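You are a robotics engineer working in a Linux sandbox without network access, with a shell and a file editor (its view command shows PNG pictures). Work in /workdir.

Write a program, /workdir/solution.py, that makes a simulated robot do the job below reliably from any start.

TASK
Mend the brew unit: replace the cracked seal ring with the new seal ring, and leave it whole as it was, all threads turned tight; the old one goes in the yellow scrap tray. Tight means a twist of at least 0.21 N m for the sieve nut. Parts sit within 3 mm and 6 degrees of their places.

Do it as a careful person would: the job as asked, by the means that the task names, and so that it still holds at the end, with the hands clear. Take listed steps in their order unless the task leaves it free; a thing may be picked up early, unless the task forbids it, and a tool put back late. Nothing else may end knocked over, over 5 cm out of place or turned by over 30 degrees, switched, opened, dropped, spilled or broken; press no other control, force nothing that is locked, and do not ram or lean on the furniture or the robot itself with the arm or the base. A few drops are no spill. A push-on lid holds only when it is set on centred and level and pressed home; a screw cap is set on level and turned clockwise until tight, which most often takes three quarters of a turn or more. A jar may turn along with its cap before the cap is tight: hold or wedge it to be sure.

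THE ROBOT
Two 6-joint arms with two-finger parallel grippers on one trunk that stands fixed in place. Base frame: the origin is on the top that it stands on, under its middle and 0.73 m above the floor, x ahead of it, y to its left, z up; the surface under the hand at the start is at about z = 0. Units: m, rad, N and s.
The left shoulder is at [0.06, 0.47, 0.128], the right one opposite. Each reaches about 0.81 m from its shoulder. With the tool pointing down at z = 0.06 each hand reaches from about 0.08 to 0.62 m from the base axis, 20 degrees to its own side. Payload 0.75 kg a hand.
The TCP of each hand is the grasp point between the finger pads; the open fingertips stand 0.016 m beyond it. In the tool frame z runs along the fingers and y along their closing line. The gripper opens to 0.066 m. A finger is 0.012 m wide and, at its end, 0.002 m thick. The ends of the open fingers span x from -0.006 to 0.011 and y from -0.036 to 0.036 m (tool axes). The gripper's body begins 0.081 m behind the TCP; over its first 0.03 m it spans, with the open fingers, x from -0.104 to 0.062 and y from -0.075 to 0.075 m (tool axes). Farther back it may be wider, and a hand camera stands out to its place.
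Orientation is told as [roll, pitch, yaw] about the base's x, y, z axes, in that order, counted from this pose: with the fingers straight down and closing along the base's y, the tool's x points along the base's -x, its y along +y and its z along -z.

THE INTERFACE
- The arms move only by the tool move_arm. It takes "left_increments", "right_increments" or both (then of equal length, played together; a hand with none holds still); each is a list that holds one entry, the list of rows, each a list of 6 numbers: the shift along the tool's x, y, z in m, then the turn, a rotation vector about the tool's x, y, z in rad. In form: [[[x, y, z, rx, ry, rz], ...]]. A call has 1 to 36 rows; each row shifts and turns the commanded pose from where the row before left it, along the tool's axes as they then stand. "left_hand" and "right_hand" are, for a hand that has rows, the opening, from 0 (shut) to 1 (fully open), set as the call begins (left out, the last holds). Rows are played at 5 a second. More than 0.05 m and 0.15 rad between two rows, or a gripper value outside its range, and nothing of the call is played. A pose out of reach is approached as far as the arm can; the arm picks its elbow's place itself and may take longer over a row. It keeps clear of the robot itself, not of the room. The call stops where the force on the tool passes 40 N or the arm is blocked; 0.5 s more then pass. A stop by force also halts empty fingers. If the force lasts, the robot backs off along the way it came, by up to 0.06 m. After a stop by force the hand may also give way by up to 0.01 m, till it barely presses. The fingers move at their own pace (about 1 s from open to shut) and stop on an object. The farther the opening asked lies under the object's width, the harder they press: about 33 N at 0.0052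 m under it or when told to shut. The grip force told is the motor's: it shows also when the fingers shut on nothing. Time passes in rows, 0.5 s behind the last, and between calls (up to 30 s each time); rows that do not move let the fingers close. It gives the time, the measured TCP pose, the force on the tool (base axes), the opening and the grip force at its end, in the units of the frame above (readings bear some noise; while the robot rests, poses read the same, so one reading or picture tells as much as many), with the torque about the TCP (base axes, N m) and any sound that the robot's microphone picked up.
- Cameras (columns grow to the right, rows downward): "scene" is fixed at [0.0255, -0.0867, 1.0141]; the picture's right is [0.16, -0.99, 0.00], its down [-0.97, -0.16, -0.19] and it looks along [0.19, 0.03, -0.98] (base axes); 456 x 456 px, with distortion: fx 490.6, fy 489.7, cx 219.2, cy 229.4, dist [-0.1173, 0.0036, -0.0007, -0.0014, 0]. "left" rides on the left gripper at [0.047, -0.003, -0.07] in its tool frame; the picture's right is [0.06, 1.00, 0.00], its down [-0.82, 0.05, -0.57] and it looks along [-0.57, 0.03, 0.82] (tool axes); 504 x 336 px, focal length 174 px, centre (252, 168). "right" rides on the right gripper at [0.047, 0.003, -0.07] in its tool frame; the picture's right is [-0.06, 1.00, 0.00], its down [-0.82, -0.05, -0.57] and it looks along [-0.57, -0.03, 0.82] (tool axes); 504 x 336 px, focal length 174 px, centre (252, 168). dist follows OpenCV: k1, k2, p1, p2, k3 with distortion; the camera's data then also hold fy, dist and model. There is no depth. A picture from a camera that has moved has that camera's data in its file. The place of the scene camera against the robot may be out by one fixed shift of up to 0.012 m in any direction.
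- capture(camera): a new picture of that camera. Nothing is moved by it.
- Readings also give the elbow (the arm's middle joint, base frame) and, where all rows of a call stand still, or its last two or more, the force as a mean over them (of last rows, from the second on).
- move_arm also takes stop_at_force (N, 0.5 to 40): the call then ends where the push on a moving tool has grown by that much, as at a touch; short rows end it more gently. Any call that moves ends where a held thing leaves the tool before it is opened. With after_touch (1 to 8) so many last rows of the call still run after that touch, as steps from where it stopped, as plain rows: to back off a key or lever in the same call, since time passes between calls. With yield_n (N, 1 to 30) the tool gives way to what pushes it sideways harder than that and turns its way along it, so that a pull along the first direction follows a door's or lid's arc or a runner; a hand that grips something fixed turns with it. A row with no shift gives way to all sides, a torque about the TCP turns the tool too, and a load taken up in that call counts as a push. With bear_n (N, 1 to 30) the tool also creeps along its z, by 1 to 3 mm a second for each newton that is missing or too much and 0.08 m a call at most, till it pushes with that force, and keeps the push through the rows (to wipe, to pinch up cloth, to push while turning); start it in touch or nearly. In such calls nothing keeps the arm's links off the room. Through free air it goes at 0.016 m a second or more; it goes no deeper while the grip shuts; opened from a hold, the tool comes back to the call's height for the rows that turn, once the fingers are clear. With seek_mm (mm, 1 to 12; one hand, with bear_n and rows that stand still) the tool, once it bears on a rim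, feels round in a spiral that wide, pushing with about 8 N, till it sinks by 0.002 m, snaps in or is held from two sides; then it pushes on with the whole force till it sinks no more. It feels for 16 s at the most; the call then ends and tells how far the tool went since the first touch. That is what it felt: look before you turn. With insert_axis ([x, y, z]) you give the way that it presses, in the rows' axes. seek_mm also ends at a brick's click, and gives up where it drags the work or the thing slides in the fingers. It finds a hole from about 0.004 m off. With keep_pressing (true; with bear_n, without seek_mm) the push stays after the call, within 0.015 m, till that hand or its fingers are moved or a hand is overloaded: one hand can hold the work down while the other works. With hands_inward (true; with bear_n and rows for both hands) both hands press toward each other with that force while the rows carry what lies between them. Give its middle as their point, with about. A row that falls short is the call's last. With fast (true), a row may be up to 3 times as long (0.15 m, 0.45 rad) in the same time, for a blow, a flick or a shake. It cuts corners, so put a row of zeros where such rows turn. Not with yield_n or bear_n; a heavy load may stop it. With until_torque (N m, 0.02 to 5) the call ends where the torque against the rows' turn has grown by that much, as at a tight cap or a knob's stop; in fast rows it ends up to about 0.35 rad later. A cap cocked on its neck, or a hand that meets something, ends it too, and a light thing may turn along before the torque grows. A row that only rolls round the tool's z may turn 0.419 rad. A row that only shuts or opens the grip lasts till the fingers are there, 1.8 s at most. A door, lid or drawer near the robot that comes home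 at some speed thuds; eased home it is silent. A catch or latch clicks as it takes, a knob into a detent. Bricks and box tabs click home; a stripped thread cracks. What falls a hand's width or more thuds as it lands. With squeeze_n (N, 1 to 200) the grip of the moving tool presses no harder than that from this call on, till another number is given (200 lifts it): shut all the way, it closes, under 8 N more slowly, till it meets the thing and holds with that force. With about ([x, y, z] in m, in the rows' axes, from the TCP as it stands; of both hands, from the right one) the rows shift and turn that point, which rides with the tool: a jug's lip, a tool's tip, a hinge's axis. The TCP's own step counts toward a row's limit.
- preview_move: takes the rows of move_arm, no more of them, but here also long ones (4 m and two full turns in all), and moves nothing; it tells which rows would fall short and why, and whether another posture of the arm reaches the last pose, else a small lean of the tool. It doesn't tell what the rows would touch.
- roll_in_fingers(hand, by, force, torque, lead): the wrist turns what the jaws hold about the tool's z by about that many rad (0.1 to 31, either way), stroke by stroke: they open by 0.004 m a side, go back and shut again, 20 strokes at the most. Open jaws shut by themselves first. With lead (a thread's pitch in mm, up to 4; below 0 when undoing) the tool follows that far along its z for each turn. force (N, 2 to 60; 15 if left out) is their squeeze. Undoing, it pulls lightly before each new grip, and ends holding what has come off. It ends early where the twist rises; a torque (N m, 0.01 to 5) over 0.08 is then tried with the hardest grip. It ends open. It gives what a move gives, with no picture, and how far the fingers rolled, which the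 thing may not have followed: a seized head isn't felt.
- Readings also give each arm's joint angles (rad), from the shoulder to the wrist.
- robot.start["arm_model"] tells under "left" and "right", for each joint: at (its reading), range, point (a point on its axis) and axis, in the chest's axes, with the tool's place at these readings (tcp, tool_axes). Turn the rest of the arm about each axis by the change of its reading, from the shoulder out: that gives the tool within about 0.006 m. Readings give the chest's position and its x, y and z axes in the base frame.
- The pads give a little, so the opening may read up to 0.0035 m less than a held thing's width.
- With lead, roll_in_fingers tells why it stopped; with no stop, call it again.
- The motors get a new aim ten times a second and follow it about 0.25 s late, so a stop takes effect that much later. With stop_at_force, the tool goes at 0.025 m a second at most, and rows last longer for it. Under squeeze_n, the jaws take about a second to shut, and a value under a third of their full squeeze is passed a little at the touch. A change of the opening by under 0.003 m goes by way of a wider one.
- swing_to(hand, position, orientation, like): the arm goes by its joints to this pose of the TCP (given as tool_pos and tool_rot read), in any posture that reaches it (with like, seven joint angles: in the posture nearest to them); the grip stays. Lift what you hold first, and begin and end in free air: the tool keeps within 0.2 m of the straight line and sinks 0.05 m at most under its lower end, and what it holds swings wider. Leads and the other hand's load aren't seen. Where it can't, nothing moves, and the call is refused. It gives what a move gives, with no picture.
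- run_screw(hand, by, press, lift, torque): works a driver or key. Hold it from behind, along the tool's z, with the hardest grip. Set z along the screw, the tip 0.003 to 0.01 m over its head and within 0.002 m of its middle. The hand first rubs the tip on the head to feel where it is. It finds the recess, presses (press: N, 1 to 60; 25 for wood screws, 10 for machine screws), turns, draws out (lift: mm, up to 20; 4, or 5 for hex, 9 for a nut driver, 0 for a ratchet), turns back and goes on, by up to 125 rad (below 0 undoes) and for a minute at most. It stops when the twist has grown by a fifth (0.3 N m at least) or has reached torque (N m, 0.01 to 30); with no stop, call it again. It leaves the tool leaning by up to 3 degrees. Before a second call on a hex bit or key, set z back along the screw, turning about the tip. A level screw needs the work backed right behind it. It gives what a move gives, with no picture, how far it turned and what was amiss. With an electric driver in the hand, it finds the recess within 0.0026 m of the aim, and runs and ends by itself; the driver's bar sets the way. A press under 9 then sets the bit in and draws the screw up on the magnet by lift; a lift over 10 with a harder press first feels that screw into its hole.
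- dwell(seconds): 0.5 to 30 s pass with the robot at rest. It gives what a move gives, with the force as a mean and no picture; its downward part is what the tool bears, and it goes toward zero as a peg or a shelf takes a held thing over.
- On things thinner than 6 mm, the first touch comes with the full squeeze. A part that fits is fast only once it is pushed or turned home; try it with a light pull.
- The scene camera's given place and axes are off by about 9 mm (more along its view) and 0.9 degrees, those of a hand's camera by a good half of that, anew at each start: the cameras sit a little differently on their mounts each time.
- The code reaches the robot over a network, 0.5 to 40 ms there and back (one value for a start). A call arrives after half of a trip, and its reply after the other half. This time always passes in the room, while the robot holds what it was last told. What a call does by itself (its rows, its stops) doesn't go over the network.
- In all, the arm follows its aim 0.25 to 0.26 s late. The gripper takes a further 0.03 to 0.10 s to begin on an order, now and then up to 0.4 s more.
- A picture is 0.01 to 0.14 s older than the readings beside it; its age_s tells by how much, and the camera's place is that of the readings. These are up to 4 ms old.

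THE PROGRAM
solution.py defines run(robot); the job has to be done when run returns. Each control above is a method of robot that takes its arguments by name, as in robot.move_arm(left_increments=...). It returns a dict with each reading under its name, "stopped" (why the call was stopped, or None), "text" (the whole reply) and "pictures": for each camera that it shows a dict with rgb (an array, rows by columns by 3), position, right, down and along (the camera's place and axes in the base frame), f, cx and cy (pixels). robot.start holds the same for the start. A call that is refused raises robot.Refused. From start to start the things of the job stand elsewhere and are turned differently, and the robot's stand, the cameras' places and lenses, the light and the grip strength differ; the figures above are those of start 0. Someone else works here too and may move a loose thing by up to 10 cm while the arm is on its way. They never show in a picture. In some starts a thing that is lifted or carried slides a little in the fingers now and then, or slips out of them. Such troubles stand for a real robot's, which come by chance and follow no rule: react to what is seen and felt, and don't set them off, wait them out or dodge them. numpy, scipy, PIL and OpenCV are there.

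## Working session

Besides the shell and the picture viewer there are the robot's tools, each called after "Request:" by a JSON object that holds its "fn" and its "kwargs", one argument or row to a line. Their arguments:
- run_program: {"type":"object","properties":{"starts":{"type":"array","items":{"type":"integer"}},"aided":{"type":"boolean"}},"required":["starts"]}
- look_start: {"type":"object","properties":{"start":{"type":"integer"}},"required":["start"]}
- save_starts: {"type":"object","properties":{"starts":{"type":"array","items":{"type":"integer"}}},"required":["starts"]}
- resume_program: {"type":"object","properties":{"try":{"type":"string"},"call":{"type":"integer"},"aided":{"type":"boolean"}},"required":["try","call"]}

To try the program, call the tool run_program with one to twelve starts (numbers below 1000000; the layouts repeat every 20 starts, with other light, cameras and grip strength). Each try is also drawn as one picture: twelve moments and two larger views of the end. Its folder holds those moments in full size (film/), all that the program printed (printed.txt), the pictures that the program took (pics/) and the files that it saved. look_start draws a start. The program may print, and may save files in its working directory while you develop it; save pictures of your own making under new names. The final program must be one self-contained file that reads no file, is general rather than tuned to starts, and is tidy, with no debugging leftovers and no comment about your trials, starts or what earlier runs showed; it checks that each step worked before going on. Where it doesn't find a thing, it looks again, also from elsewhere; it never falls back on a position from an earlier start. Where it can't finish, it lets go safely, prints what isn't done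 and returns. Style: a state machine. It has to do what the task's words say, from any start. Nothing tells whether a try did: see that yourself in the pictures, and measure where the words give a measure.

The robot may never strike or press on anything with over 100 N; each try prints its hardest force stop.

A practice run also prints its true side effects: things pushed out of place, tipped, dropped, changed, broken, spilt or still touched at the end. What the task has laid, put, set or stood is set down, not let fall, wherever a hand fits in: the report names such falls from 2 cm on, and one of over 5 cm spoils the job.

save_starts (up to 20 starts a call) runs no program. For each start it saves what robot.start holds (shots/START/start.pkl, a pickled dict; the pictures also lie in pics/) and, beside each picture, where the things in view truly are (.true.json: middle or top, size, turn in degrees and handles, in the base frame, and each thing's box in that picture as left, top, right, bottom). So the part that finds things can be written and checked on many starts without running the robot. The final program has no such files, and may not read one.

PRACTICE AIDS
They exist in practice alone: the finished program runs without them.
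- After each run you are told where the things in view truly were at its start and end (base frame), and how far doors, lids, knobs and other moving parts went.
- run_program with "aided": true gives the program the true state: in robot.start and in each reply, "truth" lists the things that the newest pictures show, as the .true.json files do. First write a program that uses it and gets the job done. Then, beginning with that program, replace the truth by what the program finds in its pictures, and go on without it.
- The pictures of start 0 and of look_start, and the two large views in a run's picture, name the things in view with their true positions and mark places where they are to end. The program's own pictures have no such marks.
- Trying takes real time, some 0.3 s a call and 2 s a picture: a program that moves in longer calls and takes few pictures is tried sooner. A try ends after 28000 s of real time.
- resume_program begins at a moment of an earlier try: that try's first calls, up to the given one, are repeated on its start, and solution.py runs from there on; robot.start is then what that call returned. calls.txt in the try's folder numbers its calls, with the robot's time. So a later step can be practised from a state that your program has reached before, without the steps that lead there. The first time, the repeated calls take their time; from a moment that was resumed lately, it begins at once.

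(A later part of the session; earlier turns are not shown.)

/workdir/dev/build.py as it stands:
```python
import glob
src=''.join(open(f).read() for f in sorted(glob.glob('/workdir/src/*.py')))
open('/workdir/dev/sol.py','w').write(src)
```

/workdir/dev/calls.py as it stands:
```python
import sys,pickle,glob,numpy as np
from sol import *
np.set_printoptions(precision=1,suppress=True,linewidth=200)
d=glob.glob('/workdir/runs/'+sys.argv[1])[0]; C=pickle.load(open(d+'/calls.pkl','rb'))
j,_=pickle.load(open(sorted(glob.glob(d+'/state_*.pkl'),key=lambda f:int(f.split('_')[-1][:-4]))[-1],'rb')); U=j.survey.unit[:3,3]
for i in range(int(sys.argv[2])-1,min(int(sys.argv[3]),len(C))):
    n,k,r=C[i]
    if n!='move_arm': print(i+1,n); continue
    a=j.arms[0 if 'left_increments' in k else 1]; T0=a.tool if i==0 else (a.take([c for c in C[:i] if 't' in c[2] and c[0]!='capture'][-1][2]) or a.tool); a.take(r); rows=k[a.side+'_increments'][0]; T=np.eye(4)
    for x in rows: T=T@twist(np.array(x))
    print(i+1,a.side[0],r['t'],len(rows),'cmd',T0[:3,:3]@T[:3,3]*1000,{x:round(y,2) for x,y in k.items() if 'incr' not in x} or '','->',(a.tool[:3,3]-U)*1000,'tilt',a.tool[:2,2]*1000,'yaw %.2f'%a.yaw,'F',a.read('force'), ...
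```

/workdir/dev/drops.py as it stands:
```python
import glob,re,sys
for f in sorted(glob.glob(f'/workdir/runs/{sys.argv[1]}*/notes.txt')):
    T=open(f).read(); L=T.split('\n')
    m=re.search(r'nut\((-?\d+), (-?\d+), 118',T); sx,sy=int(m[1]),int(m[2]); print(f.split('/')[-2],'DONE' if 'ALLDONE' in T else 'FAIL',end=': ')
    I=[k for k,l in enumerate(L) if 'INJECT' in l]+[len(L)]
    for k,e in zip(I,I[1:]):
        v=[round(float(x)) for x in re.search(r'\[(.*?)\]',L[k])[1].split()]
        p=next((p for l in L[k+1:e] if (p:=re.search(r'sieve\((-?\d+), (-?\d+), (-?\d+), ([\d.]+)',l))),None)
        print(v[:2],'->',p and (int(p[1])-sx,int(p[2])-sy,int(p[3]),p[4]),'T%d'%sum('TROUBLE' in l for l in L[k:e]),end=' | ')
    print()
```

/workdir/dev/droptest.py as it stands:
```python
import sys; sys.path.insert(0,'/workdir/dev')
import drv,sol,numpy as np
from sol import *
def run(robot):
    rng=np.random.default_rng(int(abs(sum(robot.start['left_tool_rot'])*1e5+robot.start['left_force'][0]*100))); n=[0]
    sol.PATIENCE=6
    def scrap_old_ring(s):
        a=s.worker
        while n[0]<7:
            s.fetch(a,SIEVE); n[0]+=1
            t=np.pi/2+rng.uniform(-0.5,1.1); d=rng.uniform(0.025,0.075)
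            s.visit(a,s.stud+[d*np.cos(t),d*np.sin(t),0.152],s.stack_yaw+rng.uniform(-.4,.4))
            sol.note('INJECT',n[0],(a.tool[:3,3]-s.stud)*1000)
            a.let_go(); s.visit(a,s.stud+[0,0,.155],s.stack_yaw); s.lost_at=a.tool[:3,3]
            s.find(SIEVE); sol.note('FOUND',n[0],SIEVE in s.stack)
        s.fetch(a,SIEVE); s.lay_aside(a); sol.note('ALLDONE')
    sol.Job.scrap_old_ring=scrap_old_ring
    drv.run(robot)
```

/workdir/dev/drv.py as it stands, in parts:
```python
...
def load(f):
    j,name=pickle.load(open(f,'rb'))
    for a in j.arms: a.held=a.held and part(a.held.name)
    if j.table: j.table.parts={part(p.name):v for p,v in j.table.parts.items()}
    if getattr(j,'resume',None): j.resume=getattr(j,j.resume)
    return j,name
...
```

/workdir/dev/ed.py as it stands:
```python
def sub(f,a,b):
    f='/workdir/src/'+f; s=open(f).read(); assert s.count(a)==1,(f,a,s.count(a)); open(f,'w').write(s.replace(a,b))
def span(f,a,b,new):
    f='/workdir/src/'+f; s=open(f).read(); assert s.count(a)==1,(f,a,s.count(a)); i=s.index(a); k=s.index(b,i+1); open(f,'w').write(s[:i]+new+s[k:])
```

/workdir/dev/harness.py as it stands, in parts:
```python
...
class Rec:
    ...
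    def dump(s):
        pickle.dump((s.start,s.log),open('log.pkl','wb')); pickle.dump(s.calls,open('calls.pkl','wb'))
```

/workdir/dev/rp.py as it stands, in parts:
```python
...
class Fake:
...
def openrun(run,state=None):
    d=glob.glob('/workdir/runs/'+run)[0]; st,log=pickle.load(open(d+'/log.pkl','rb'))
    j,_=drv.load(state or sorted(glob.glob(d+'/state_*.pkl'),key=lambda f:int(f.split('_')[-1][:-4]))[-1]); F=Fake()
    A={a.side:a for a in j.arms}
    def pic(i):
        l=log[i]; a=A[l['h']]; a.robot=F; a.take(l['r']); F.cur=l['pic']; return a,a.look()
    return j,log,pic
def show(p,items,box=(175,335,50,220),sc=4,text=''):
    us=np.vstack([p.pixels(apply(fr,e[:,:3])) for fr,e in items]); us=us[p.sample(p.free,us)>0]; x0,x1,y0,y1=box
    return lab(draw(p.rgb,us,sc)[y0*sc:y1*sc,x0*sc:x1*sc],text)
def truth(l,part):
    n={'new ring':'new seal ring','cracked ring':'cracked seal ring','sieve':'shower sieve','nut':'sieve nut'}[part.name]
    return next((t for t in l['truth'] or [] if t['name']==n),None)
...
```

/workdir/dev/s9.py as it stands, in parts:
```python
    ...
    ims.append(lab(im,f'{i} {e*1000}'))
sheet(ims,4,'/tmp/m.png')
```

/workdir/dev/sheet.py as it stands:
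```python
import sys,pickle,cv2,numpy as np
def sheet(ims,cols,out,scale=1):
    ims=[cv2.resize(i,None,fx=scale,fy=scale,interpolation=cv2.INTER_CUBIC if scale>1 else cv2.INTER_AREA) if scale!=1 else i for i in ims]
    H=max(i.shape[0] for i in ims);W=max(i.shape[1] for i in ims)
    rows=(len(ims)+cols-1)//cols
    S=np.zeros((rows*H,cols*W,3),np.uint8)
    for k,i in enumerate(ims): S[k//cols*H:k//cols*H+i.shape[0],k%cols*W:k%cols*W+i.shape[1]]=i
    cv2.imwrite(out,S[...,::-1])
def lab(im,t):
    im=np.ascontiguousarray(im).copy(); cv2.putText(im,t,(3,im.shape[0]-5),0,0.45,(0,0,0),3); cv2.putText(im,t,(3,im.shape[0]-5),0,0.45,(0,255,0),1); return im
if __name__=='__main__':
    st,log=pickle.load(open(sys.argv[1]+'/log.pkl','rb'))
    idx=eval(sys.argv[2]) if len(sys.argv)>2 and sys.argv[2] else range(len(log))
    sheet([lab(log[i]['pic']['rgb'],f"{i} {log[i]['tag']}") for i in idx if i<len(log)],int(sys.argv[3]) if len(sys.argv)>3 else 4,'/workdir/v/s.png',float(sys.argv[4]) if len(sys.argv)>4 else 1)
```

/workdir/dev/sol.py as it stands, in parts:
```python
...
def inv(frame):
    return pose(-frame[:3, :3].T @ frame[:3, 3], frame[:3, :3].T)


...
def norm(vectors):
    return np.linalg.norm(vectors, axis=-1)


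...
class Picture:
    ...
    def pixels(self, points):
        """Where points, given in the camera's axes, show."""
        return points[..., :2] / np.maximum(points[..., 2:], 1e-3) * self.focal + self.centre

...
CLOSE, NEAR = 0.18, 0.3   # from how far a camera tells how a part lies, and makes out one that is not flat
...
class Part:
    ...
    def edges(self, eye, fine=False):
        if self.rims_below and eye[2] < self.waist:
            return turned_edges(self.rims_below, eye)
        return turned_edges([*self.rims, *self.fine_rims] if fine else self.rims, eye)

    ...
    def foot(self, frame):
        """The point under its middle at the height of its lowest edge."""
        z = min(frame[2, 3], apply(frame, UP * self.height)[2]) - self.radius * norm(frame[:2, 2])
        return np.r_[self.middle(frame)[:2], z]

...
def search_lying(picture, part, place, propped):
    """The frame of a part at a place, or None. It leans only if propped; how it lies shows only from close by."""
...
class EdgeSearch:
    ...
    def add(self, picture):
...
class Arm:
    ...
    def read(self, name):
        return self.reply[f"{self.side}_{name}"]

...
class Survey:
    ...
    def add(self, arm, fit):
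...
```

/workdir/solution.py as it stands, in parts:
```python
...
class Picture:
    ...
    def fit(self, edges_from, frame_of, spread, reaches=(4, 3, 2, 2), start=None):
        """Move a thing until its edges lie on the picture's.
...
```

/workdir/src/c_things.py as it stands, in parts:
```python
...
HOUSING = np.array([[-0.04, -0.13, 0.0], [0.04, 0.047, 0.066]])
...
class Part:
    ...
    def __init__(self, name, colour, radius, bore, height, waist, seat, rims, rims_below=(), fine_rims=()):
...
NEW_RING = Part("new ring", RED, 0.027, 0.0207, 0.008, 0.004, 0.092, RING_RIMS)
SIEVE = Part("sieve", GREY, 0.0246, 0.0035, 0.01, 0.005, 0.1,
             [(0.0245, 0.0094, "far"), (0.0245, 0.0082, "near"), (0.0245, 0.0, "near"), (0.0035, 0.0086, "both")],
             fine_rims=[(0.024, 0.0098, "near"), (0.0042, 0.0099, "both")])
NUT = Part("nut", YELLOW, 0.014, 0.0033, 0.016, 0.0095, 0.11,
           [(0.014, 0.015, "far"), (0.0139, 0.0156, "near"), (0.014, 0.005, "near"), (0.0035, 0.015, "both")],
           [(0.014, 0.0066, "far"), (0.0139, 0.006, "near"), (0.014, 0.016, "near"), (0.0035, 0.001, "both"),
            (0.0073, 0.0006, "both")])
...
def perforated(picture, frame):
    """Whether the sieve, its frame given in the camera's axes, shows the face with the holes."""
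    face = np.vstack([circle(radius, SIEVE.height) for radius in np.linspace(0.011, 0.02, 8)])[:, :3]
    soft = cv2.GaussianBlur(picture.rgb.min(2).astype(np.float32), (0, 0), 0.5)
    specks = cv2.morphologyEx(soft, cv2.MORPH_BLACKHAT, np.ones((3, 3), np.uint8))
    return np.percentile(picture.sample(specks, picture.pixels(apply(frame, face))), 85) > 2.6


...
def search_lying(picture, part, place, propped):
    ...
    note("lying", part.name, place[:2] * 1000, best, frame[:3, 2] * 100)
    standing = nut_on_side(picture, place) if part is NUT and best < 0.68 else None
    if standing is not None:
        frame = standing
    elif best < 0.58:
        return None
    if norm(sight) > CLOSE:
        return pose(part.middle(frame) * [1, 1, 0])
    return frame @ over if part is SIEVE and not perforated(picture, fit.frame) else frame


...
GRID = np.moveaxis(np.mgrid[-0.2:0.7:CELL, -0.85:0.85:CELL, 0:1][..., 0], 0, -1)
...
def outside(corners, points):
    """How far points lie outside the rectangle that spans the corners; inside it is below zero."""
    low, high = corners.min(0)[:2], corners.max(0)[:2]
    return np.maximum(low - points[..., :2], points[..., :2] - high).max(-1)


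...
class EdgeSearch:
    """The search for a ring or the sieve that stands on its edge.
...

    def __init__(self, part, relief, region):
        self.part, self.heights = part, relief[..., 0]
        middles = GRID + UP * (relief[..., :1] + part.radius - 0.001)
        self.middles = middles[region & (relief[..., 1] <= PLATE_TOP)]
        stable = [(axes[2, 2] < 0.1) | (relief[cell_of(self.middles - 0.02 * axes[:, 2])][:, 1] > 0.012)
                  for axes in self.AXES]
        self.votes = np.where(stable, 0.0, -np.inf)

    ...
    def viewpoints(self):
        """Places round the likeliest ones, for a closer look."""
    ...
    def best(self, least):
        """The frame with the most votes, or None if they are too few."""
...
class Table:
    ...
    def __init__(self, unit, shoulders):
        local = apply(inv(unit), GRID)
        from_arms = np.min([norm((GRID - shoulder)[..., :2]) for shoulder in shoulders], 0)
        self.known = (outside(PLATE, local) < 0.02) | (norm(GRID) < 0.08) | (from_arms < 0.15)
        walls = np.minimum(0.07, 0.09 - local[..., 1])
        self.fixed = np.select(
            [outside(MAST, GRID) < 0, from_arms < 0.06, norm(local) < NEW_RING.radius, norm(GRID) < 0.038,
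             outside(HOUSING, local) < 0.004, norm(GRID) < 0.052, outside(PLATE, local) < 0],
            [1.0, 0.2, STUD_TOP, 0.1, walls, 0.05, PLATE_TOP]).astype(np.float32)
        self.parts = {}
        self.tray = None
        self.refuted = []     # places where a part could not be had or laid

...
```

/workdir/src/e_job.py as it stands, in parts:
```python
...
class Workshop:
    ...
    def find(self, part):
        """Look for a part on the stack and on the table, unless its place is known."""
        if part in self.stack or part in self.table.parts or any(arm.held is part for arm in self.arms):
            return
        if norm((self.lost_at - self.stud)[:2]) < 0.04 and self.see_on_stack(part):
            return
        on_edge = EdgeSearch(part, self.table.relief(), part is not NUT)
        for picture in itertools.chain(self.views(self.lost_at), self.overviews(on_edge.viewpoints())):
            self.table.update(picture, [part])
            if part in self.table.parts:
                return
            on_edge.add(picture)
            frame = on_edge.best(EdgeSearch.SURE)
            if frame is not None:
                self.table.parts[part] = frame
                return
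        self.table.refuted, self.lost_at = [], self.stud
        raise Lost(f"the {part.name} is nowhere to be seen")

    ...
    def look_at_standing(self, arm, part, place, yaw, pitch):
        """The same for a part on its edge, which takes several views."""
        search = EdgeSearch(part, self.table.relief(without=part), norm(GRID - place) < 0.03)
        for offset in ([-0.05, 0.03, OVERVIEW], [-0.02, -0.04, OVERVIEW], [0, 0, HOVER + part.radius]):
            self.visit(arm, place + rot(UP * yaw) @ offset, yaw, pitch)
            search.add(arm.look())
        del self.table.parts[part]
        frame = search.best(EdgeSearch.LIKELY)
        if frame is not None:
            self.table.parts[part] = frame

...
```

```bash
cd /workdir/dev; (python3 calls.py 049_start103 72 85; echo; python3 calls.py 047_start65 96 99;  python3 calls.py 047_start65 140 142; echo; python3 calls.py 047_start69 554 556; python3 calls.py 047_start69 264 266) | sed -E 's/ +/ /g; s/\(left hand\)//; s/; the commanded.*//' | cut -c1-220; sed -n 39,50p ../runs/047_start65/notes.txt | sed -E 's/ +/ /g' | cut -c1-200
```

```text
72 l 453.0 1 cmd [0. 0. 0.] {'squeeze_n': 200, 'left_hand': 0.93} -> [-79.1 151.2 18.7] tilt [-3.4 -1.8] yaw 0.35 F [1.1, -2.8, 2.6] -0.04 w 0.0607 
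73 l 457.7 21 cmd [-19.8 -2.6 -2.9] -> [-85.9 147.7 23.4] tilt [666.4 244.3] yaw 0.35 F [-0.3, 3.0, -0.9] 0.0 w 0.0607 
74 l 459.1 4 cmd [-1.8 4. -4.6] -> [-87.3 148.3 20.4] tilt [664.9 241. ] yaw 0.35 F [-0.5, -2.5, 1.8] 0.15 w 0.0607 
75 l 460.5 1 cmd [0. 0. 0.] {'squeeze_n': 200, 'left_hand': 0.0} -> [-87.7 148. 20.4] tilt [666.9 239.4] yaw 0.35 F [0.6, 0.8, 2.2] 0.01 w 0.0475 
76 l 462.4 7 cmd [-0.8 -6.3 34.5] -> [-88.7 148. 48.2] tilt [667.3 241.1] yaw 0.35 F [0.6, -2.0, -7.2] -0.05 w 0.0475 
77 l 467.3 21 cmd [33.4 8.9 7.8] -> [-73.5 151.8 56.7] tilt [-666.6 -239.3] yaw 0.34 F [-4.2, 2.4, 1.8] -0.07 w 0.0475 
78 l 468.8 5 cmd [ 7.3 4.5 -17.1] -> [-65.4 155.7 40.5] tilt [-665.4 -244.4] yaw 0.35 F [-4.1, 2.6, 1.4] -0.04 w 0.0475 
79 l 470.3 5 cmd [-4.2 1.6 -9. ] -> [-65.1 156. 33.4] tilt [-664.7 -243.3] yaw 0.35 F [4.9, 0.1, 8.1] -0.17 w 0.0475 
80 l 471.3 1 cmd [0. 0. 0.] {'squeeze_n': 200, 'left_hand': 0.85} -> [-65.1 155.9 32.4] tilt [-662.1 -240.1] yaw 0.35 F [-0.5, 1.0, 4.6] -0.02 w 0.0569 
81 l 472.0 1 cmd [0. 0. 0.] {'squeeze_n': 200, 'left_hand': 0.93} -> [-65.3 156. 31.9] tilt [-664. -239.3] yaw 0.34 F [0.1, -0.9, 3.8] -0.11 w 0.0605 
82 l 476.8 21 cmd [-35.9 -11.3 5.8] -> [-85. 148.9 37.8] tilt [668.4 244.2] yaw 0.36 F [0.3, 3.7, 2.6] 0.08 w 0.0605 
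83 l 478.1 4 cmd [-1.4 3. -4.6] -> [-85.5 148.6 34.2] tilt [668.2 239.7] yaw 0.34 F [-0.2, -2.2, 2.1] 0.03 w 0.0605 
84 l 479.7 1 cmd [0. 0. 0.] {'squeeze_n': 200, 'left_hand': 0.0} -> [-85.8 149. 33.8] tilt [666.8 241.3] yaw 0.34 F [-0.2, -0.2, 3.8] 0.11 w 0.0482 
85 l 481.7 7 cmd [-0.7 -6.3 34.6] -> [-86.9 148.4 62.6] tilt [665.3 246.9] yaw 0.35 F [0.1, 0.2, 0.7] 0.02 w 0.0001 stopped in row 7 : the held thing left the tool

96 capture
97 l 189.2 4 cmd [ -0.7 1.6 -35.4] -> [-33.8 171.1 26.7] tilt [ 1.6 -1.8] yaw -1.04 F [-0.7, -1.4, 3.1] 0.04 w 0.0657 
98 l 190.6 4 cmd [-0.4 1.1 -1.7] -> [-34.4 171.8 24. ] tilt [ 1.7 -1.8] yaw -1.04 F [-0.7, 0.5, 1.6] 0.06 w 0.0657 
99 l 192.1 6 cmd [ 0.1 0.4 -12.4] -> [-33.9 172. 18.4] tilt [ 1.2 -2.2] yaw -1.05 F [-1.3, 2.6, 4.2] -0.02 w 0.0657 stopped in row 5 : the force on the tool passed its limit at 45 N (the readings are from after the stop)
140 l 268.0 4 cmd [ 2.1 1. -1.6] -> [-59.9 149.3 34.8] tilt [-700.4 -95.8] yaw -3.01 F [-1.7, 0.4, 1.3] 0.03 w 0.0612 
141 l 269.4 1 cmd [0. 0. 0.] {'squeeze_n': 200, 'left_hand': 0.0} -> [-59.9 149.2 34.7] tilt [-700.4 -96.2] yaw -3.01 F [-0.5, 3.3, 1.4] 0.01 w 0.0471 
142 l 271.5 7 cmd [ 0.5 -0.4 31.1] -> [-60.6 150.3 63.8] tilt [-700.6 -93.6] yaw -3.01 F [-1.5, 1.5, 1.4] 0.03 w 0.0003 stopped in row 7 : the held thing left the tool

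554 l 1132.6 4 cmd [-0.7 -1.6 -1.2] -> [-91.8 112.7 34.4] tilt [638.8 309.2] yaw 0.45 F [1.1, 7.0, 2.2] 0.0 w 0.0615 
555 l 1134.0 1 cmd [0. 0. 0.] {'squeeze_n': 200, 'left_hand': 0.0} -> [-91.8 112.5 34.4] tilt [639. 308.7] yaw 0.45 F [-0.5, 2.3, 1.4] 0.07 w 0.0478 
556 l 1136.2 7 cmd [ 0.6 0. 32.3] -> [-90.7 112.9 67. ] tilt [643.1 302.2] yaw 0.45 F [0.6, 0.9, 2.8] -0.04 w 0.0 stopped in row 7 : the held thing left the tool
264 l 503.8 4 cmd [-1.1 3.4 -3.3] -> [-92.7 113.9 20.4] tilt [640. 310.6] yaw 0.45 F [-0.2, -0.2, 2.0] 0.01 w 0.0607 
265 l 505.4 1 cmd [0. 0. 0.] {'squeeze_n': 200, 'left_hand': 0.0} -> [-93. 114. 20.3] tilt [640.7 309.3] yaw 0.45 F [1.5, 2.3, 2.9] -0.07 w 0.0456 
266 l 507.4 7 cmd [-0.1 -2.8 32.9] -> [-92.9 114.6 48.3] tilt [639.2 312.6] yaw 0.45 F [0.1, 1.0, 1.0] 0.0 w 0.0002 stopped in row 7 : the held thing left the tool
c94 p15 t186 lying sieve [130. 257.5] 0.73 [ -0.1 -0.1 100. ] | sieve(123, 270, 5, 0)
c94 p15 t186 STATE scrap_old_ring 
c94 p15 t186 pick sieve left [131.5 254.7 -0. ] [-0. -0. 1.] -1.04 0.0 0.03 
c96 p16 t188 lying sieve [130. 257.5] 0.72 [ -0.1 0. 100. ] 
c99 p16 t192 grasp sieve [ 0.2 -0.3 7.5] 
c99 p16 t192 TROUBLE the fingers do not get down beside the sieve 
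c99 p16 t192 STATE recover 
c104 p16 t197 STATE scrap_old_ring 
c104 p16 t197 pick sieve left [131.2 255.3 -0. ] [-0. 0. 1.] -1.14 0.0 0.03 
c106 p17 t199 lying sieve [130. 257.5] 0.76 [ 0.1 -0. 100. ] 
c108 p17 t203 grasp sieve [-0.2 -0.1 -0.8] 
c111 p17 t210 INJECT 1 [ 9.5 38.9 148.3] 
```

```bash
cd /workdir/dev; cat > s10.py <<'EOF'
from rp import *
import sys
R=[]
for d in sorted(glob.glob('/workdir/runs/04[3478]_*')):
    run=d.split('/')[-1]; j,log,pic=openrun(run); L=open(d+'/notes.txt').read().split('\n'); done=set()
    for l in L:
        m=re.match(r'c\d+ p(\d+) t\d+ lying (.*) \[\s*(\S+)\s+(\S+)\s*\] (\S+)',l)
        if not m or int(m[1]) in done or float(m[5])<.58: continue
        i=int(m[1]); done.add(i); part=drv.part(m[2]); t=truth(log[i],part); place=np.array([float(m[3]),float(m[4]),0])/1000
        if not t or t['tilt'] not in (0,180) or norm(place[:2]-t['centre'][:2])>.025: continue
        a,p=pic(i)
        if norm(p.camera[:3,3]-place)>CLOSE: continue
        p.colours; del p.tones; R.append((run,i,a.side,part,place,t,p))
pickle.dump(R,open('/tmp/close.pkl','wb')); print(len(R))
EOF
python3 s10.py; cat > s11.py <<'EOF'
from rp import *
R=pickle.load(open('/tmp/close.pkl','rb')); Z=collections.defaultdict(list); ims=[]
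for run,i,side,part,place,t,p in R:
    p.tones=np.sqrt(p.rgb.astype(np.float32)*255); F=search_lying(p,part,place,False)
    if F is None: print(run,i,'none'); continue
    z=(part.foot(F)[2]-(t['centre'][2]-part.height/2))*1000; Z[part.name,side,t['tilt']].append(z)
    if abs(z)>3:
        print(run,i,side,part.name,t['tilt'],round(z,1)); f=inv(p.camera)@F; u=p.pixels(f[:3,3]).astype(int)
        ims.append(show(p,[(f,part.edges(inv(f)[:3,3]))],(u[0]-48,u[0]+48,max(u[1]-48,0),u[1]+48),3,f'{run[-2:]} {i} {z:.1f}'))
for k,v in Z.items(): print(k,len(v),np.percentile(v,[0,10,50,90,100]))
if ims: sheet(ims[:10],5,'/tmp/m.png')
EOF
python3 s11.py
```

```text
285
043_start34 25 right cracked ring 0 3.2
043_start43 22 right cracked ring 0 3.4
043_start45 18 left cracked ring 0 -5.4
043_start45 26 left new ring 0 -5.6
044_start46 18 left cracked ring 0 -3.3
044_start46 19 right cracked ring 0 5.7
044_start47 37 left nut 0 -3.6
044_start50 26 left new ring 0 -3.2
044_start57 37 left sieve 0 -4.5
047_start63 17 left sieve 0 -3.5
047_start65 15 left sieve 0 -7.4
047_start65 16 left sieve 0 -8.3
047_start65 21 left sieve 180 5.7
047_start69 16 left sieve 0 -5.0
047_start69 32 left sieve 0 -8.3
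047_start69 33 left sieve 0 -3.9
('sieve', 'left', 0) 106 [-8.3 -2.4 -0.9  0.7  2.4]
('cracked ring', 'left', 0) 21 [-5.4 -2.8 -0.2  0.4  0.6]
('cracked ring', 'right', 0) 49 [-1.4 -0.2  1.1  2.6  5.7]
('new ring', 'left', 0) 21 [-5.6 -2.6 -0.4  1.   1.6]
('nut', 'left', 180) 3 [0.1 0.3 1.2 1.3 1.3]
('nut', 'left', 0) 50 [-3.6 -2.4 -0.6  0.3  2.3]
('new ring', 'right', 0) 16 [0.2 0.6 1.1 1.7 2.6]
('sieve', 'left', 180) 19 [-2.9 -2.  -1.1  0.5  5.7]
```

View /tmp/m.png

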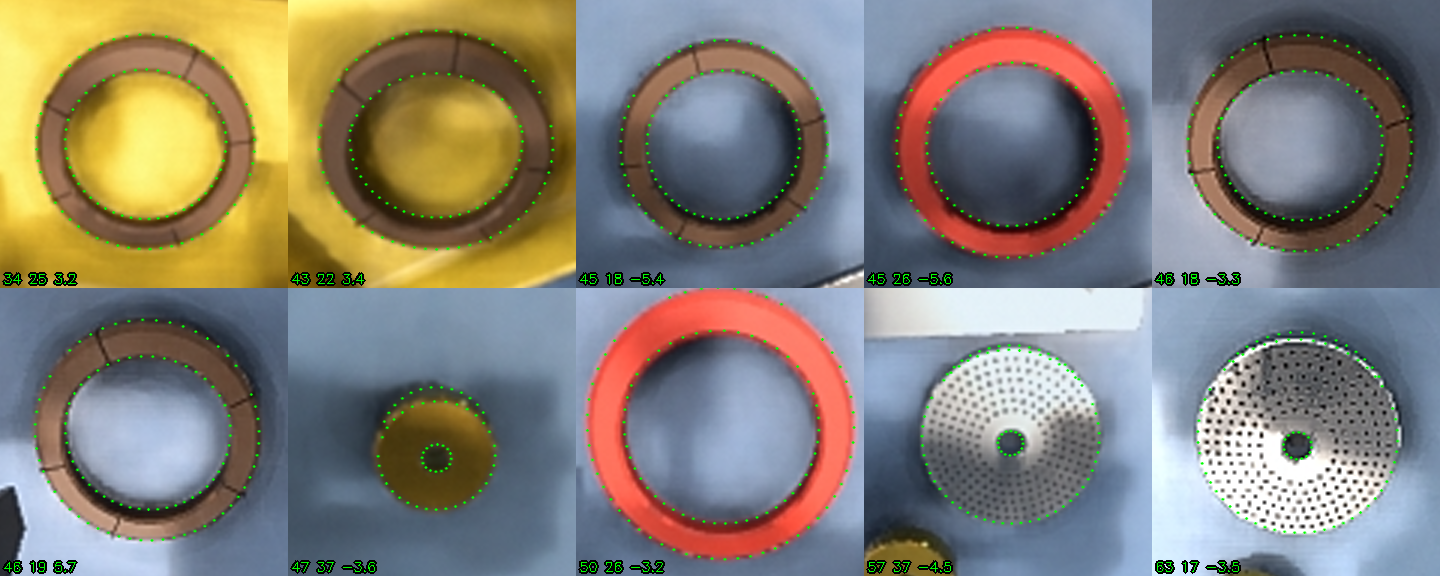

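```bash
cd /workdir/dev; cat > /tmp/e6.py <<'EOF'
import sys; sys.path.insert(0,'/workdir/dev')
from ed import sub,span
sub('c_things.py','''    return frame @ over if part is SIEVE and not perforated(picture, fit.frame) else frame
''','''    if part is not SIEVE:
        return frame
    frame[:3, 3] += sight / sight[2] * max(-0.003 - part.foot(frame)[2], 0)     # its chamfer can make it seem far
    return frame if perforated(picture, fit.frame) else frame @ over
''')
sub('c_things.py','outside(HOUSING, local) < 0.004','outside(HOUSING, local) < 0.002')
sub('c_things.py','''    def __init__(self, part, relief, region):
''','''    def __init__(self, table, part, region):
        relief = np.maximum(table.relief(without=part), table.fixed[..., None])
''')
sub('e_job.py','EdgeSearch(part, self.table.relief(), part is not NUT)','EdgeSearch(self.table, part, region=part is not NUT)')
sub('e_job.py','EdgeSearch(part, self.table.relief(without=part), norm(GRID - place) < 0.03)','EdgeSearch(self.table, part, region=norm(GRID - place) < 0.03)')
EOF
python3 /tmp/e6.py; python3 build.py; python3 - <<'EOF'
import sys; sys.path.insert(0,'/workdir/dev')
from rp import *
import time
j,log,pic=openrun('047_start64'); a,p=pic(21)
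for part,region in ((NUT,False),(NEW_RING,True),(SIEVE,norm(GRID)<0.01),(SIEVE,norm(GRID-[0.3,-.8,0])<0.03)):
    t=time.time(); E=EdgeSearch(j.table,part,region); E.add(p); print(part.name,len(E.middles),E.best(.2) is None,len(list(E.viewpoints())),round(time.time()-t,1))
EOF
sed -i 's/sol.PATIENCE=6/sol.PATIENCE=12/; s/n\[0\]<7/n[0]<8/' droptest.py; cp droptest.py ../solution.py
```

```text
nut 0 True 0 0.2
new ring 153356 False 8 2.5
sieve 0 True 0 0.1
sieve 0 True 0 0.1
```

Request:
{"fn": "run_program", "kwargs": {
  "starts": [64,66,67,70,71,72,73,74],
  "aided": true
}}

```text
start 64: the program ran to its end; ended at 2059 s after 793 calls; force stops 0; side effects: none; picture: runs/050_start64/film.png
truly, at the start (base frame, m): new seal ring middle [0.158, -0.167, 0.004], turned 19.0 degrees; shower sieve middle [0.31, 0.14, 0.105], turned -90.0 degrees; sieve nut middle [0.31, 0.14, 0.118], turned -90.0 degrees; cracked seal ring middle [0.31, 0.14, 0.096], turned -90.0 degrees; yellow scrap tray top [0.379, -0.155, 0.004], turned -69.0 degrees; scrap tray middle [0.379, -0.155, 0.013], turned -69.0 degrees; leaflet middle [0.574, 0.194, 0.133], turned -105.0 degrees
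truly, at the end (base frame, m): new seal ring middle [0.158, -0.167, 0.004], turned 19.0 degrees; shower sieve middle [0.401, 0.517, 0.023], turned -109.0 degrees; cracked seal ring middle [0.31, 0.14, 0.096], turned -90.0 degrees; yellow scrap tray top [0.379, -0.155, 0.004], turned -69.0 degrees; scrap tray middle [0.379, -0.155, 0.013], turned -69.0 degrees; leaflet middle [0.574, 0.194, 0.133], turned -105.0 degrees
scrap_old_ring: the sieve is not in the hand
scrap_old_ring: there is no room for the fingers at the sieve
scrap_old_ring: the sieve is nowhere to be seen
scrap_old_ring: there is no room for the fingers at the sieve
scrap_old_ring: there is no room for the fingers at the sieve
scrap_old_ring: there is no room for the fingers at the sieve
scrap_old_ring: the sieve is nowhere to be seen
scrap_old_ring: there is no room for the fingers at the sieve
Not done: the cracked ring is not in the tray; the new ring is not fitted; the sieve is not in the unit; the nut is not tightened

start 66: the program ran to its end; ended at 1338 s after 510 calls; force stops 0; side effects: none; picture: runs/050_start66/film.png
truly, at the start (base frame, m): new seal ring middle [0.118, 0.15, 0.004], turned -132.0 degrees; shower sieve middle [0.21, 0.09, 0.105], turned -90.0 degrees; sieve nut middle [0.21, 0.09, 0.118], turned -90.0 degrees; cracked seal ring middle [0.21, 0.09, 0.096], turned -90.0 degrees; yellow scrap tray top [0.097, -0.171, 0.004], turned -53.0 degrees; leaflet middle [0.447, 0.122, 0.133], turned -74.0 degrees; scrap tray middle [0.097, -0.171, 0.013], turned -53.0 degrees
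truly, at the end (base frame, m): new seal ring middle [0.118, 0.15, 0.004], turned -132.0 degrees; shower sieve middle [0.351, 0.455, 0.013], turned 35.0 degrees; sieve nut middle [0.197, 0.224, 0.008], turned 125.0 degrees; cracked seal ring middle [0.21, 0.09, 0.096], turned -90.0 degrees; yellow scrap tray top [0.097, -0.171, 0.004], turned -53.0 degrees; scrap tray middle [0.097, -0.171, 0.013], turned -53.0 degrees; leaflet middle [0.463, 0.126, 0.133], turned -79.0 degrees; notepad middle [0.47, 0.52, 0.004], turned -83.0 degrees
scrap_old_ring: there is no room for the fingers at the sieve
scrap_old_ring: there is no room for the fingers at the sieve
scrap_old_ring: there is no room for the fingers at the sieve
scrap_old_ring: there is no room for the fingers at the sieve
scrap_old_ring: there is no room for the fingers at the sieve
scrap_old_ring: there is no room for the fingers at the sieve
scrap_old_ring: the sieve is nowhere to be seen
scrap_old_ring: there is no room for the fingers at the sieve
scrap_old_ring: there is no room for the fingers at the sieve
scrap_old_ring: there is no room for the fingers at the sieve
Not done: the cracked ring is not in the tray; the new ring is not fitted; the sieve is not in the unit; the nut is not tightened

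start 67: the program ran to its end; ended at 1994 s after 793 calls; force stops 0; side effects: brew sieve on the floor; picture: runs/050_start67/film.png
truly, at the start (base frame, m): new seal ring middle [0.138, 0.153, 0.004], turned 7.0 degrees; shower sieve middle [0.26, 0.14, 0.105], turned -90.0 degrees; sieve nut middle [0.26, 0.14, 0.118], turned -90.0 degrees; cracked seal ring middle [0.26, 0.14, 0.096], turned -90.0 degrees; yellow scrap tray top [0.367, -0.182, 0.004], turned -62.0 degrees; leaflet middle [0.46, 0.184, 0.133], turned -96.0 degrees; scrap tray middle [0.367, -0.182, 0.013], turned -62.0 degrees
truly, at the end (base frame, m): new seal ring middle [0.138, 0.153, 0.004], turned 7.0 degrees; sieve nut middle [0.251, 0.322, 0.008], turned -16.0 degrees; cracked seal ring middle [0.26, 0.14, 0.096], turned -90.0 degrees; yellow scrap tray top [0.367, -0.182, 0.004], turned -62.0 degrees; leaflet middle [0.46, 0.184, 0.133], turned -96.0 degrees; scrap tray middle [0.367, -0.182, 0.013], turned -62.0 degrees
scrap_old_ring: the sieve is not in the hand
scrap_old_ring: the sieve is nowhere to be seen
scrap_old_ring: there is no room for the fingers at the sieve
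scrap_old_ring: there is no room for the fingers at the sieve
scrap_old_ring: there is no room for the fingers at the sieve
scrap_old_ring: there is no room for the fingers at the sieve
scrap_old_ring: there is no room for the fingers at the sieve
scrap_old_ring: there is no room for the fingers at the sieve
scrap_old_ring: the sieve is not in the hand
scrap_old_ring: there is no room for the fingers at the sieve
Not done: the cracked ring is not in the tray; the new ring is not fitted; the sieve is not in the unit; the nut is not tightened

start 70: the program ran to its end; ended at 746 s after 399 calls; force stops 0; side effects: none; picture: runs/050_start70/film.png
truly, at the start (base frame, m): new seal ring middle [0.141, -0.158, 0.004], turned 25.0 degrees; shower sieve middle [0.21, 0.09, 0.105], turned -90.0 degrees; sieve nut middle [0.21, 0.09, 0.118], turned -90.0 degrees; cracked seal ring middle [0.21, 0.09, 0.096], turned -90.0 degrees; yellow scrap tray top [0.268, -0.225, 0.004], turned -109.0 degrees; leaflet middle [0.46, 0.01, 0.133], turned -88.0 degrees; scrap tray middle [0.268, -0.225, 0.013], turned -109.0 degrees
truly, at the end (base frame, m): new seal ring middle [0.141, -0.158, 0.004], turned 25.0 degrees; shower sieve middle [0.251, 0.265, 0.005], turned -25.0 degrees; sieve nut middle [0.198, 0.269, 0.008], turned -152.0 degrees; cracked seal ring middle [0.21, 0.09, 0.096], turned -90.0 degrees; yellow scrap tray top [0.268, -0.225, 0.004], turned -109.0 degrees; scrap tray middle [0.268, -0.225, 0.013], turned -109.0 degrees; leaflet middle [0.46, 0.01, 0.133], turned -88.0 degrees; notepad middle [0.47, 0.52, 0.004], turned -83.0 degrees

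start 71: the program ran to its end; ended at 870 s after 435 calls; force stops 0; side effects: none; picture: runs/050_start71/film.png
truly, at the start (base frame, m): new seal ring middle [0.218, -0.059, 0.004], turned -147.0 degrees; shower sieve middle [0.31, 0.14, 0.105], turned -90.0 degrees; sieve nut middle [0.31, 0.14, 0.118], turned -90.0 degrees; cracked seal ring middle [0.31, 0.14, 0.096], turned -90.0 degrees; yellow scrap tray top [0.418, -0.158, 0.004], turned -93.0 degrees; leaflet middle [0.562, 0.146, 0.133], turned -86.0 degrees; scrap tray middle [0.418, -0.158, 0.013], turned -93.0 degrees
truly, at the end (base frame, m): new seal ring middle [0.218, -0.059, 0.004], turned -147.0 degrees; shower sieve middle [0.337, 0.32, 0.005], turned -90.0 degrees; sieve nut middle [0.306, 0.288, 0.008], turned 27.0 degrees; cracked seal ring middle [0.31, 0.139, 0.096], turned -90.0 degrees; yellow scrap tray top [0.418, -0.158, 0.004], turned -93.0 degrees; leaflet middle [0.562, 0.146, 0.133], turned -86.0 degrees; notepad middle [0.569, 0.572, 0.004], turned -84.0 degrees; scrap tray middle [0.418, -0.158, 0.013], turned -93.0 degrees

start 72: the program ran to its end; ended at 3584 s after 1299 calls; force stops 0; side effects: none; picture: runs/050_start72/film.png
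truly, at the start (base frame, m): new seal ring middle [0.194, 0.011, 0.004], turned -10.0 degrees; shower sieve middle [0.31, 0.14, 0.105], turned -90.0 degrees; sieve nut middle [0.31, 0.14, 0.118], turned -90.0 degrees; cracked seal ring middle [0.31, 0.14, 0.096], turned -90.0 degrees; yellow scrap tray top [0.319, -0.083, 0.004], turned -93.0 degrees; leaflet middle [0.597, 0.141, 0.133], turned -85.0 degrees; scrap tray middle [0.319, -0.083, 0.013], turned -93.0 degrees
truly, at the end (base frame, m): new seal ring middle [0.194, 0.011, 0.004], turned -10.0 degrees; shower sieve middle [-0.101, 0.073, 0.023], turned -158.0 degrees; sieve nut middle [0.274, 0.339, 0.008], turned -149.0 degrees; cracked seal ring middle [0.31, 0.14, 0.096], turned -90.0 degrees; yellow scrap tray top [0.319, -0.083, 0.004], turned -93.0 degrees; scrap tray middle [0.319, -0.083, 0.013], turned -93.0 degrees
unscrew_nut: the nut is not in the hand
unscrew_nut: the nut is not between the fingers
park_nut: the nut is not in the hand
scrap_old_ring: there is no room for the fingers at the sieve
scrap_old_ring: the sieve is not in the hand
scrap_old_ring: the sieve is not in the hand
scrap_old_ring: the sieve is not in the hand
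scrap_old_ring: the sieve is not in the hand
scrap_old_ring: the sieve is nowhere to be seen
scrap_old_ring: the sieve is not in the hand
scrap_old_ring: the sieve is nowhere to be seen
Not done: the cracked ring is not in the tray; the new ring is not fitted; the sieve is not in the unit; the nut is not tightened

start 73: the program ran to its end; ended at 883 s after 607 calls; force stops 0; side effects: none; picture: runs/050_start73/film.png
truly, at the start (base frame, m): new seal ring middle [0.047, -0.145, 0.004], turned -160.0 degrees; shower sieve middle [0.21, 0.04, 0.105], turned -90.0 degrees; sieve nut middle [0.21, 0.04, 0.118], turned -90.0 degrees; cracked seal ring middle [0.21, 0.04, 0.096], turned -90.0 degrees; yellow scrap tray top [0.254, -0.231, 0.004], turned -97.0 degrees; notepad middle [0.47, 0.47, 0.004], turned -83.0 degrees; scrap tray middle [0.254, -0.231, 0.013], turned -97.0 degrees; leaflet middle [0.463, -0.091, 0.133], turned -92.0 degrees
truly, at the end (base frame, m): new seal ring middle [0.047, -0.145, 0.004], turned -160.0 degrees; shower sieve middle [-0.042, 0.354, 0.005], turned -158.0 degrees; sieve nut middle [0.224, 0.218, 0.008], turned -145.0 degrees; cracked seal ring middle [0.21, 0.04, 0.096], turned -90.0 degrees; yellow scrap tray top [0.254, -0.231, 0.004], turned -97.0 degrees; scrap tray middle [0.254, -0.231, 0.013], turned -97.0 degrees; leaflet middle [0.463, -0.091, 0.133], turned -92.0 degrees; notepad middle [0.47, 0.47, 0.004], turned -83.0 degrees
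scrap_old_ring: the fingers do not get down beside the sieve
scrap_old_ring: the fingers do not get down beside the sieve
scrap_old_ring: the fingers do not get down beside the sieve
scrap_old_ring: the fingers do not get down beside the sieve
scrap_old_ring: the fingers do not get down beside the sieve
scrap_old_ring: the fingers do not get down beside the sieve
scrap_old_ring: the fingers do not get down beside the sieve
scrap_old_ring: the fingers do not get down beside the sieve
scrap_old_ring: the fingers do not get down beside the sieve
scrap_old_ring: the fingers do not get down beside the sieve
scrap_old_ring: the fingers do not get down beside the sieve
scrap_old_ring: the fingers do not get down beside the sieve
Not done: the cracked ring is not in the tray; the new ring is not fitted; the sieve is not in the unit; the nut is not tightened

start 74: the program ran to its end; ended at 1735 s after 622 calls; force stops 0; side effects: none; picture: runs/050_start74/film.png
truly, at the start (base frame, m): new seal ring middle [0.128, -0.017, 0.004], turned 4.0 degrees; shower sieve middle [0.31, 0.14, 0.105], turned -90.0 degrees; sieve nut middle [0.31, 0.14, 0.118], turned -90.0 degrees; cracked seal ring middle [0.31, 0.14, 0.096], turned -90.0 degrees; yellow scrap tray top [0.377, -0.127, 0.004], turned -101.0 degrees; scrap tray middle [0.377, -0.127, 0.013], turned -101.0 degrees; leaflet middle [0.618, 0.135, 0.133], turned -97.0 degrees
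truly, at the end (base frame, m): new seal ring middle [0.128, -0.017, 0.004], turned 4.0 degrees; shower sieve middle [0.293, 0.178, 0.039], turned -68.0 degrees; sieve nut middle [0.307, 0.277, 0.008], turned 104.0 degrees; cracked seal ring middle [0.31, 0.14, 0.096], turned -90.0 degrees; yellow scrap tray top [0.377, -0.127, 0.004], turned -101.0 degrees; scrap tray middle [0.377, -0.127, 0.013], turned -101.0 degrees
scrap_old_ring: there is no room for the fingers at the sieve
scrap_old_ring: there is no room for the fingers at the sieve
scrap_old_ring: there is no room for the fingers at the sieve
scrap_old_ring: the sieve is nowhere to be seen
scrap_old_ring: there is no room for the fingers at the sieve
scrap_old_ring: the sieve is nowhere to be seen
scrap_old_ring: the sieve is nowhere to be seen
Not done: the cracked ring is not in the tray; the new ring is not fitted; the sieve is not in the unit; the nut is not tightened
```

```bash
cd /workdir; cp dev/keep/solution_045.py solution.py; python3 dev/drops.py 050
```

```text
050_start64 FAIL: [-1, 48] -> (-17, 139, 5, '180') T0 | [-43, 34] -> (-26, 159, 5, '180') T0 | [-24, 47] -> (182, 244, 5, '0') T0 | [-1, 35] -> (90, 377, 23, '90') T8 | 
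050_start66 FAIL: [17, 55] -> (-112, 148, 5, '0') T0 | [-11, 51] -> (141, 365, 13, '180') T10 | 
050_start67 FAIL: [-20, 64] -> (-42, 292, 5, '0') T0 | [-24, 43] -> (85, 138, 5, '0') T0 | [25, 57] -> (-175, 206, 5, '0') T1 | [-8, 40] -> (29, 143, 5, '0') T0 | [5, 37] -> (10, 104, 5, '0') T0 | [-61, 35] -> (-94, 40, 10, '13') T0 | [27, 59] -> (29, 675, -725, '180') T9 | 
050_start70 DONE: [-17, 48] -> (34, 181, 5, '0') T0 | [-11, 37] -> (98, 317, 5, '180') T0 | [18, 39] -> (91, 204, 5, '0') T0 | [-27, 36] -> (30, 340, 23, '90') T0 | [-31, 42] -> (-32, 129, 5, '180') T0 | [5, 45] -> (81, 155, 5, '0') T0 | [-18, 41] -> (48, 183, 5, '180') T0 | [-28, 54] -> (-26, 217, 5, '0') T0 | 
050_start71 DONE: [-28, 47] -> (-33, 115, 5, '0') T0 | [-24, 50] -> (-24, 75, 9, '170') T0 | [-7, 70] -> (-37, 146, 5, '0') T0 | [-12, 52] -> (99, 327, 5, '0') T0 | [14, 42] -> (-49, 153, 5, '180') T0 | [-19, 21] -> (-79, 94, 5, '0') T0 | [6, 35] -> (13, 332, 23, '90') T0 | [-26, 56] -> (-55, 261, 5, '0') T0 | 
050_start72 FAIL: [-23, 54] -> (-29, 346, 5, '180') T0 | [-18, 55] -> (-28, 231, 11, '15') T0 | [-39, 24] -> (-411, -67, 23, '90') T8 | 
050_start73 FAIL: [-23, 30] -> (57, 116, 5, '0') T0 | [-16, 41] -> (1, 118, 5, '180') T0 | [-20, 19] -> (6, 144, 13, '21') T0 | [-19, 47] -> (-101, 183, 5, '180') T0 | [-42, 34] -> (-290, 89, 5, '0') T0 | [14, 39] -> (-50, 101, 5, '180') T0 | [7, 45] -> (-24, 286, 5, '0') T0 | [10, 25] -> (-252, 314, 5, '0') T12 | 
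050_start74 FAIL: [7, 60] -> (-17, 38, 39, '119') T7 | 
```

```bash
cd /workdir/dev; python3 - <<'EOF'
from rp import *
for run,name in (('050_start66','leaflet'),('050_start71','notepad')):
    j,log,pic=openrun(run); last=None
    for i,l in enumerate(log):
        t=next((t for t in l['truth'] or [] if t['name']==name),None)
        if t and t['centre']!=last: print(run,i,l['call'],t['centre'],[ (m['h'][0],np.round(m['r'][m['h']+'_tool_pos'],2).tolist()) for m in log[max(i-1,0):i+1]]); last=t['centre']
EOF
for s in 64 66; do echo == $s; grep -E "INJECT|TROUBLE|edge |pick" ../runs/050_start$s/notes.txt | tac | sed '/INJECT/q' | tac | sed -E 's/ +/ /g; s/\|.*//' | cut -c1-120 | head -22; done
```

```text
050_start66 0 2 [0.447, 0.122, 0.133] [('l', [0.22, 0.31, 0.29])]
050_start66 144 422 [0.463, 0.129, 0.133] [('l', [0.13, 0.02, 0.15]), ('l', [0.42, 0.38, 0.15])]
050_start66 145 424 [0.463, 0.126, 0.133] [('l', [0.42, 0.38, 0.15]), ('l', [0.23, 0.02, 0.15])]
050_start71 13 78 [0.57, 0.57, 0.004] [('l', [0.31, 0.15, 0.16]), ('l', [0.31, 0.28, 0.06])]
050_start71 54 243 [0.569, 0.572, 0.004] [('l', [0.31, 0.14, 0.16]), ('l', [0.26, 0.3, 0.06])]
== 64
c238 p39 t451 INJECT 4 [ -0.9 34.6 150.4] 
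c312 p73 t659 edge 0.83 [390. 522.5 23.6] [-98.1 19.5 0.1] 
c312 p73 t659 pick sieve left [390. 522.5 0. ] [-1. 0.2 0. ] 2.76 0.1 0.01 
c318 p76 t673 edge 1.07 [390. 525. 23.6] [-98.1 19.5 0.1] 
c322 p76 t680 TROUBLE the sieve is not in the hand 
c376 p99 t850 pick sieve left [433.3 61.2 0. ] [0. 0. 1.] -0.03 0.0 -0.02 
c376 p99 t850 TROUBLE there is no room for the fingers at the sieve 
c446 p129 t1068 TROUBLE the sieve is nowhere to be seen 
c475 p140 t1135 pick sieve left [465.9 111.4 0. ] [0. 0. 1.] -0.02 0.0 -0.02 
c475 p140 t1135 TROUBLE there is no room for the fingers at the sieve 
c560 p177 t1382 pick sieve left [418.4 588.6 0. ] [0. 0. 1.] 3.02 0.0 -0.02 
c560 p177 t1382 TROUBLE there is no room for the fingers at the sieve 
c616 p200 t1558 pick sieve left [244.6 35.3 0. ] [0. 0. 1.] 0.03 -0.2 0.01 
c668 p224 t1721 edge 0.86 [440. 42.5 23.6] [-83.1 55.6 0.1] 
c668 p224 t1721 pick sieve left [440. 42.5 0. ] [-0.8 0.6 0. ] -0.54 0.0 -0.02 
c668 p224 t1721 TROUBLE there is no room for the fingers at the sieve 
c751 p260 t1964 TROUBLE the sieve is nowhere to be seen 
c788 p275 t2051 edge 0.8 [440. 42.5 23.6] [-83.1 55.6 0.1] 
c788 p275 t2051 pick sieve left [440. 42.5 0. ] [-0.8 0.6 0. ] -0.54 0.0 -0.02 
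c788 p275 t2051 TROUBLE there is no room for the fingers at the sieve 
== 66
c119 p23 t226 INJECT 2 [-10.8 51. 147.5] 
c163 p42 t342 pick sieve left [368. 448.6 0. ] [0. 0. 1.] -0.07 0.0 -0.02 
c163 p42 t342 TROUBLE there is no room for the fingers at the sieve 
c204 p58 t462 pick sieve left [371.3 433.7 0. ] [0. 0. 1.] 2.58 0.0 -0.02 
c204 p58 t462 TROUBLE there is no room for the fingers at the sieve 
c211 p59 t475 pick sieve left [363.9 437.4 0. ] [0. 0. 1.] -2.81 0.0 -0.02 
c211 p59 t475 TROUBLE there is no room for the fingers at the sieve 
c274 p85 t661 pick sieve left [365.7 445.2 0. ] [0. 0. 1.] -0.28 0.0 -0.02 
c274 p85 t661 TROUBLE there is no room for the fingers at the sieve 
c315 p101 t778 pick sieve left [371.1 434.2 0. ] [0. 0. 1.] 2.59 0.0 -0.02 
c315 p101 t778 TROUBLE there is no room for the fingers at the sieve 
c363 p120 t930 edge 0.82 [57.5 2.5 23.6] [34.9 84.3 40.8] 
c363 p120 t930 pick sieve left [57.5 2.5 0. ] [0.3 0.8 0.4] -1.97 0.0 -0.02 
c363 p120 t930 TROUBLE there is no room for the fingers at the sieve 
c441 p153 t1166 TROUBLE the sieve is nowhere to be seen 
c458 p159 t1202 pick sieve left [365.9 444.9 0. ] [0. 0. 1.] 0.02 0.0 -0.02 
c458 p159 t1202 TROUBLE there is no room for the fingers at the sieve 
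c464 p160 t1212 pick sieve left [364.3 437.1 0. ] [0. 0. 1.] 2.59 0.0 -0.02 
c464 p160 t1212 TROUBLE there is no room for the fingers at the sieve 
c505 p176 t1328 pick sieve left [371.1 433.9 0. ] [0. 0. 1.] -2.81 0.0 -0.02 
c505 p176 t1328 TROUBLE there is no room for the fingers at the sieve 
```

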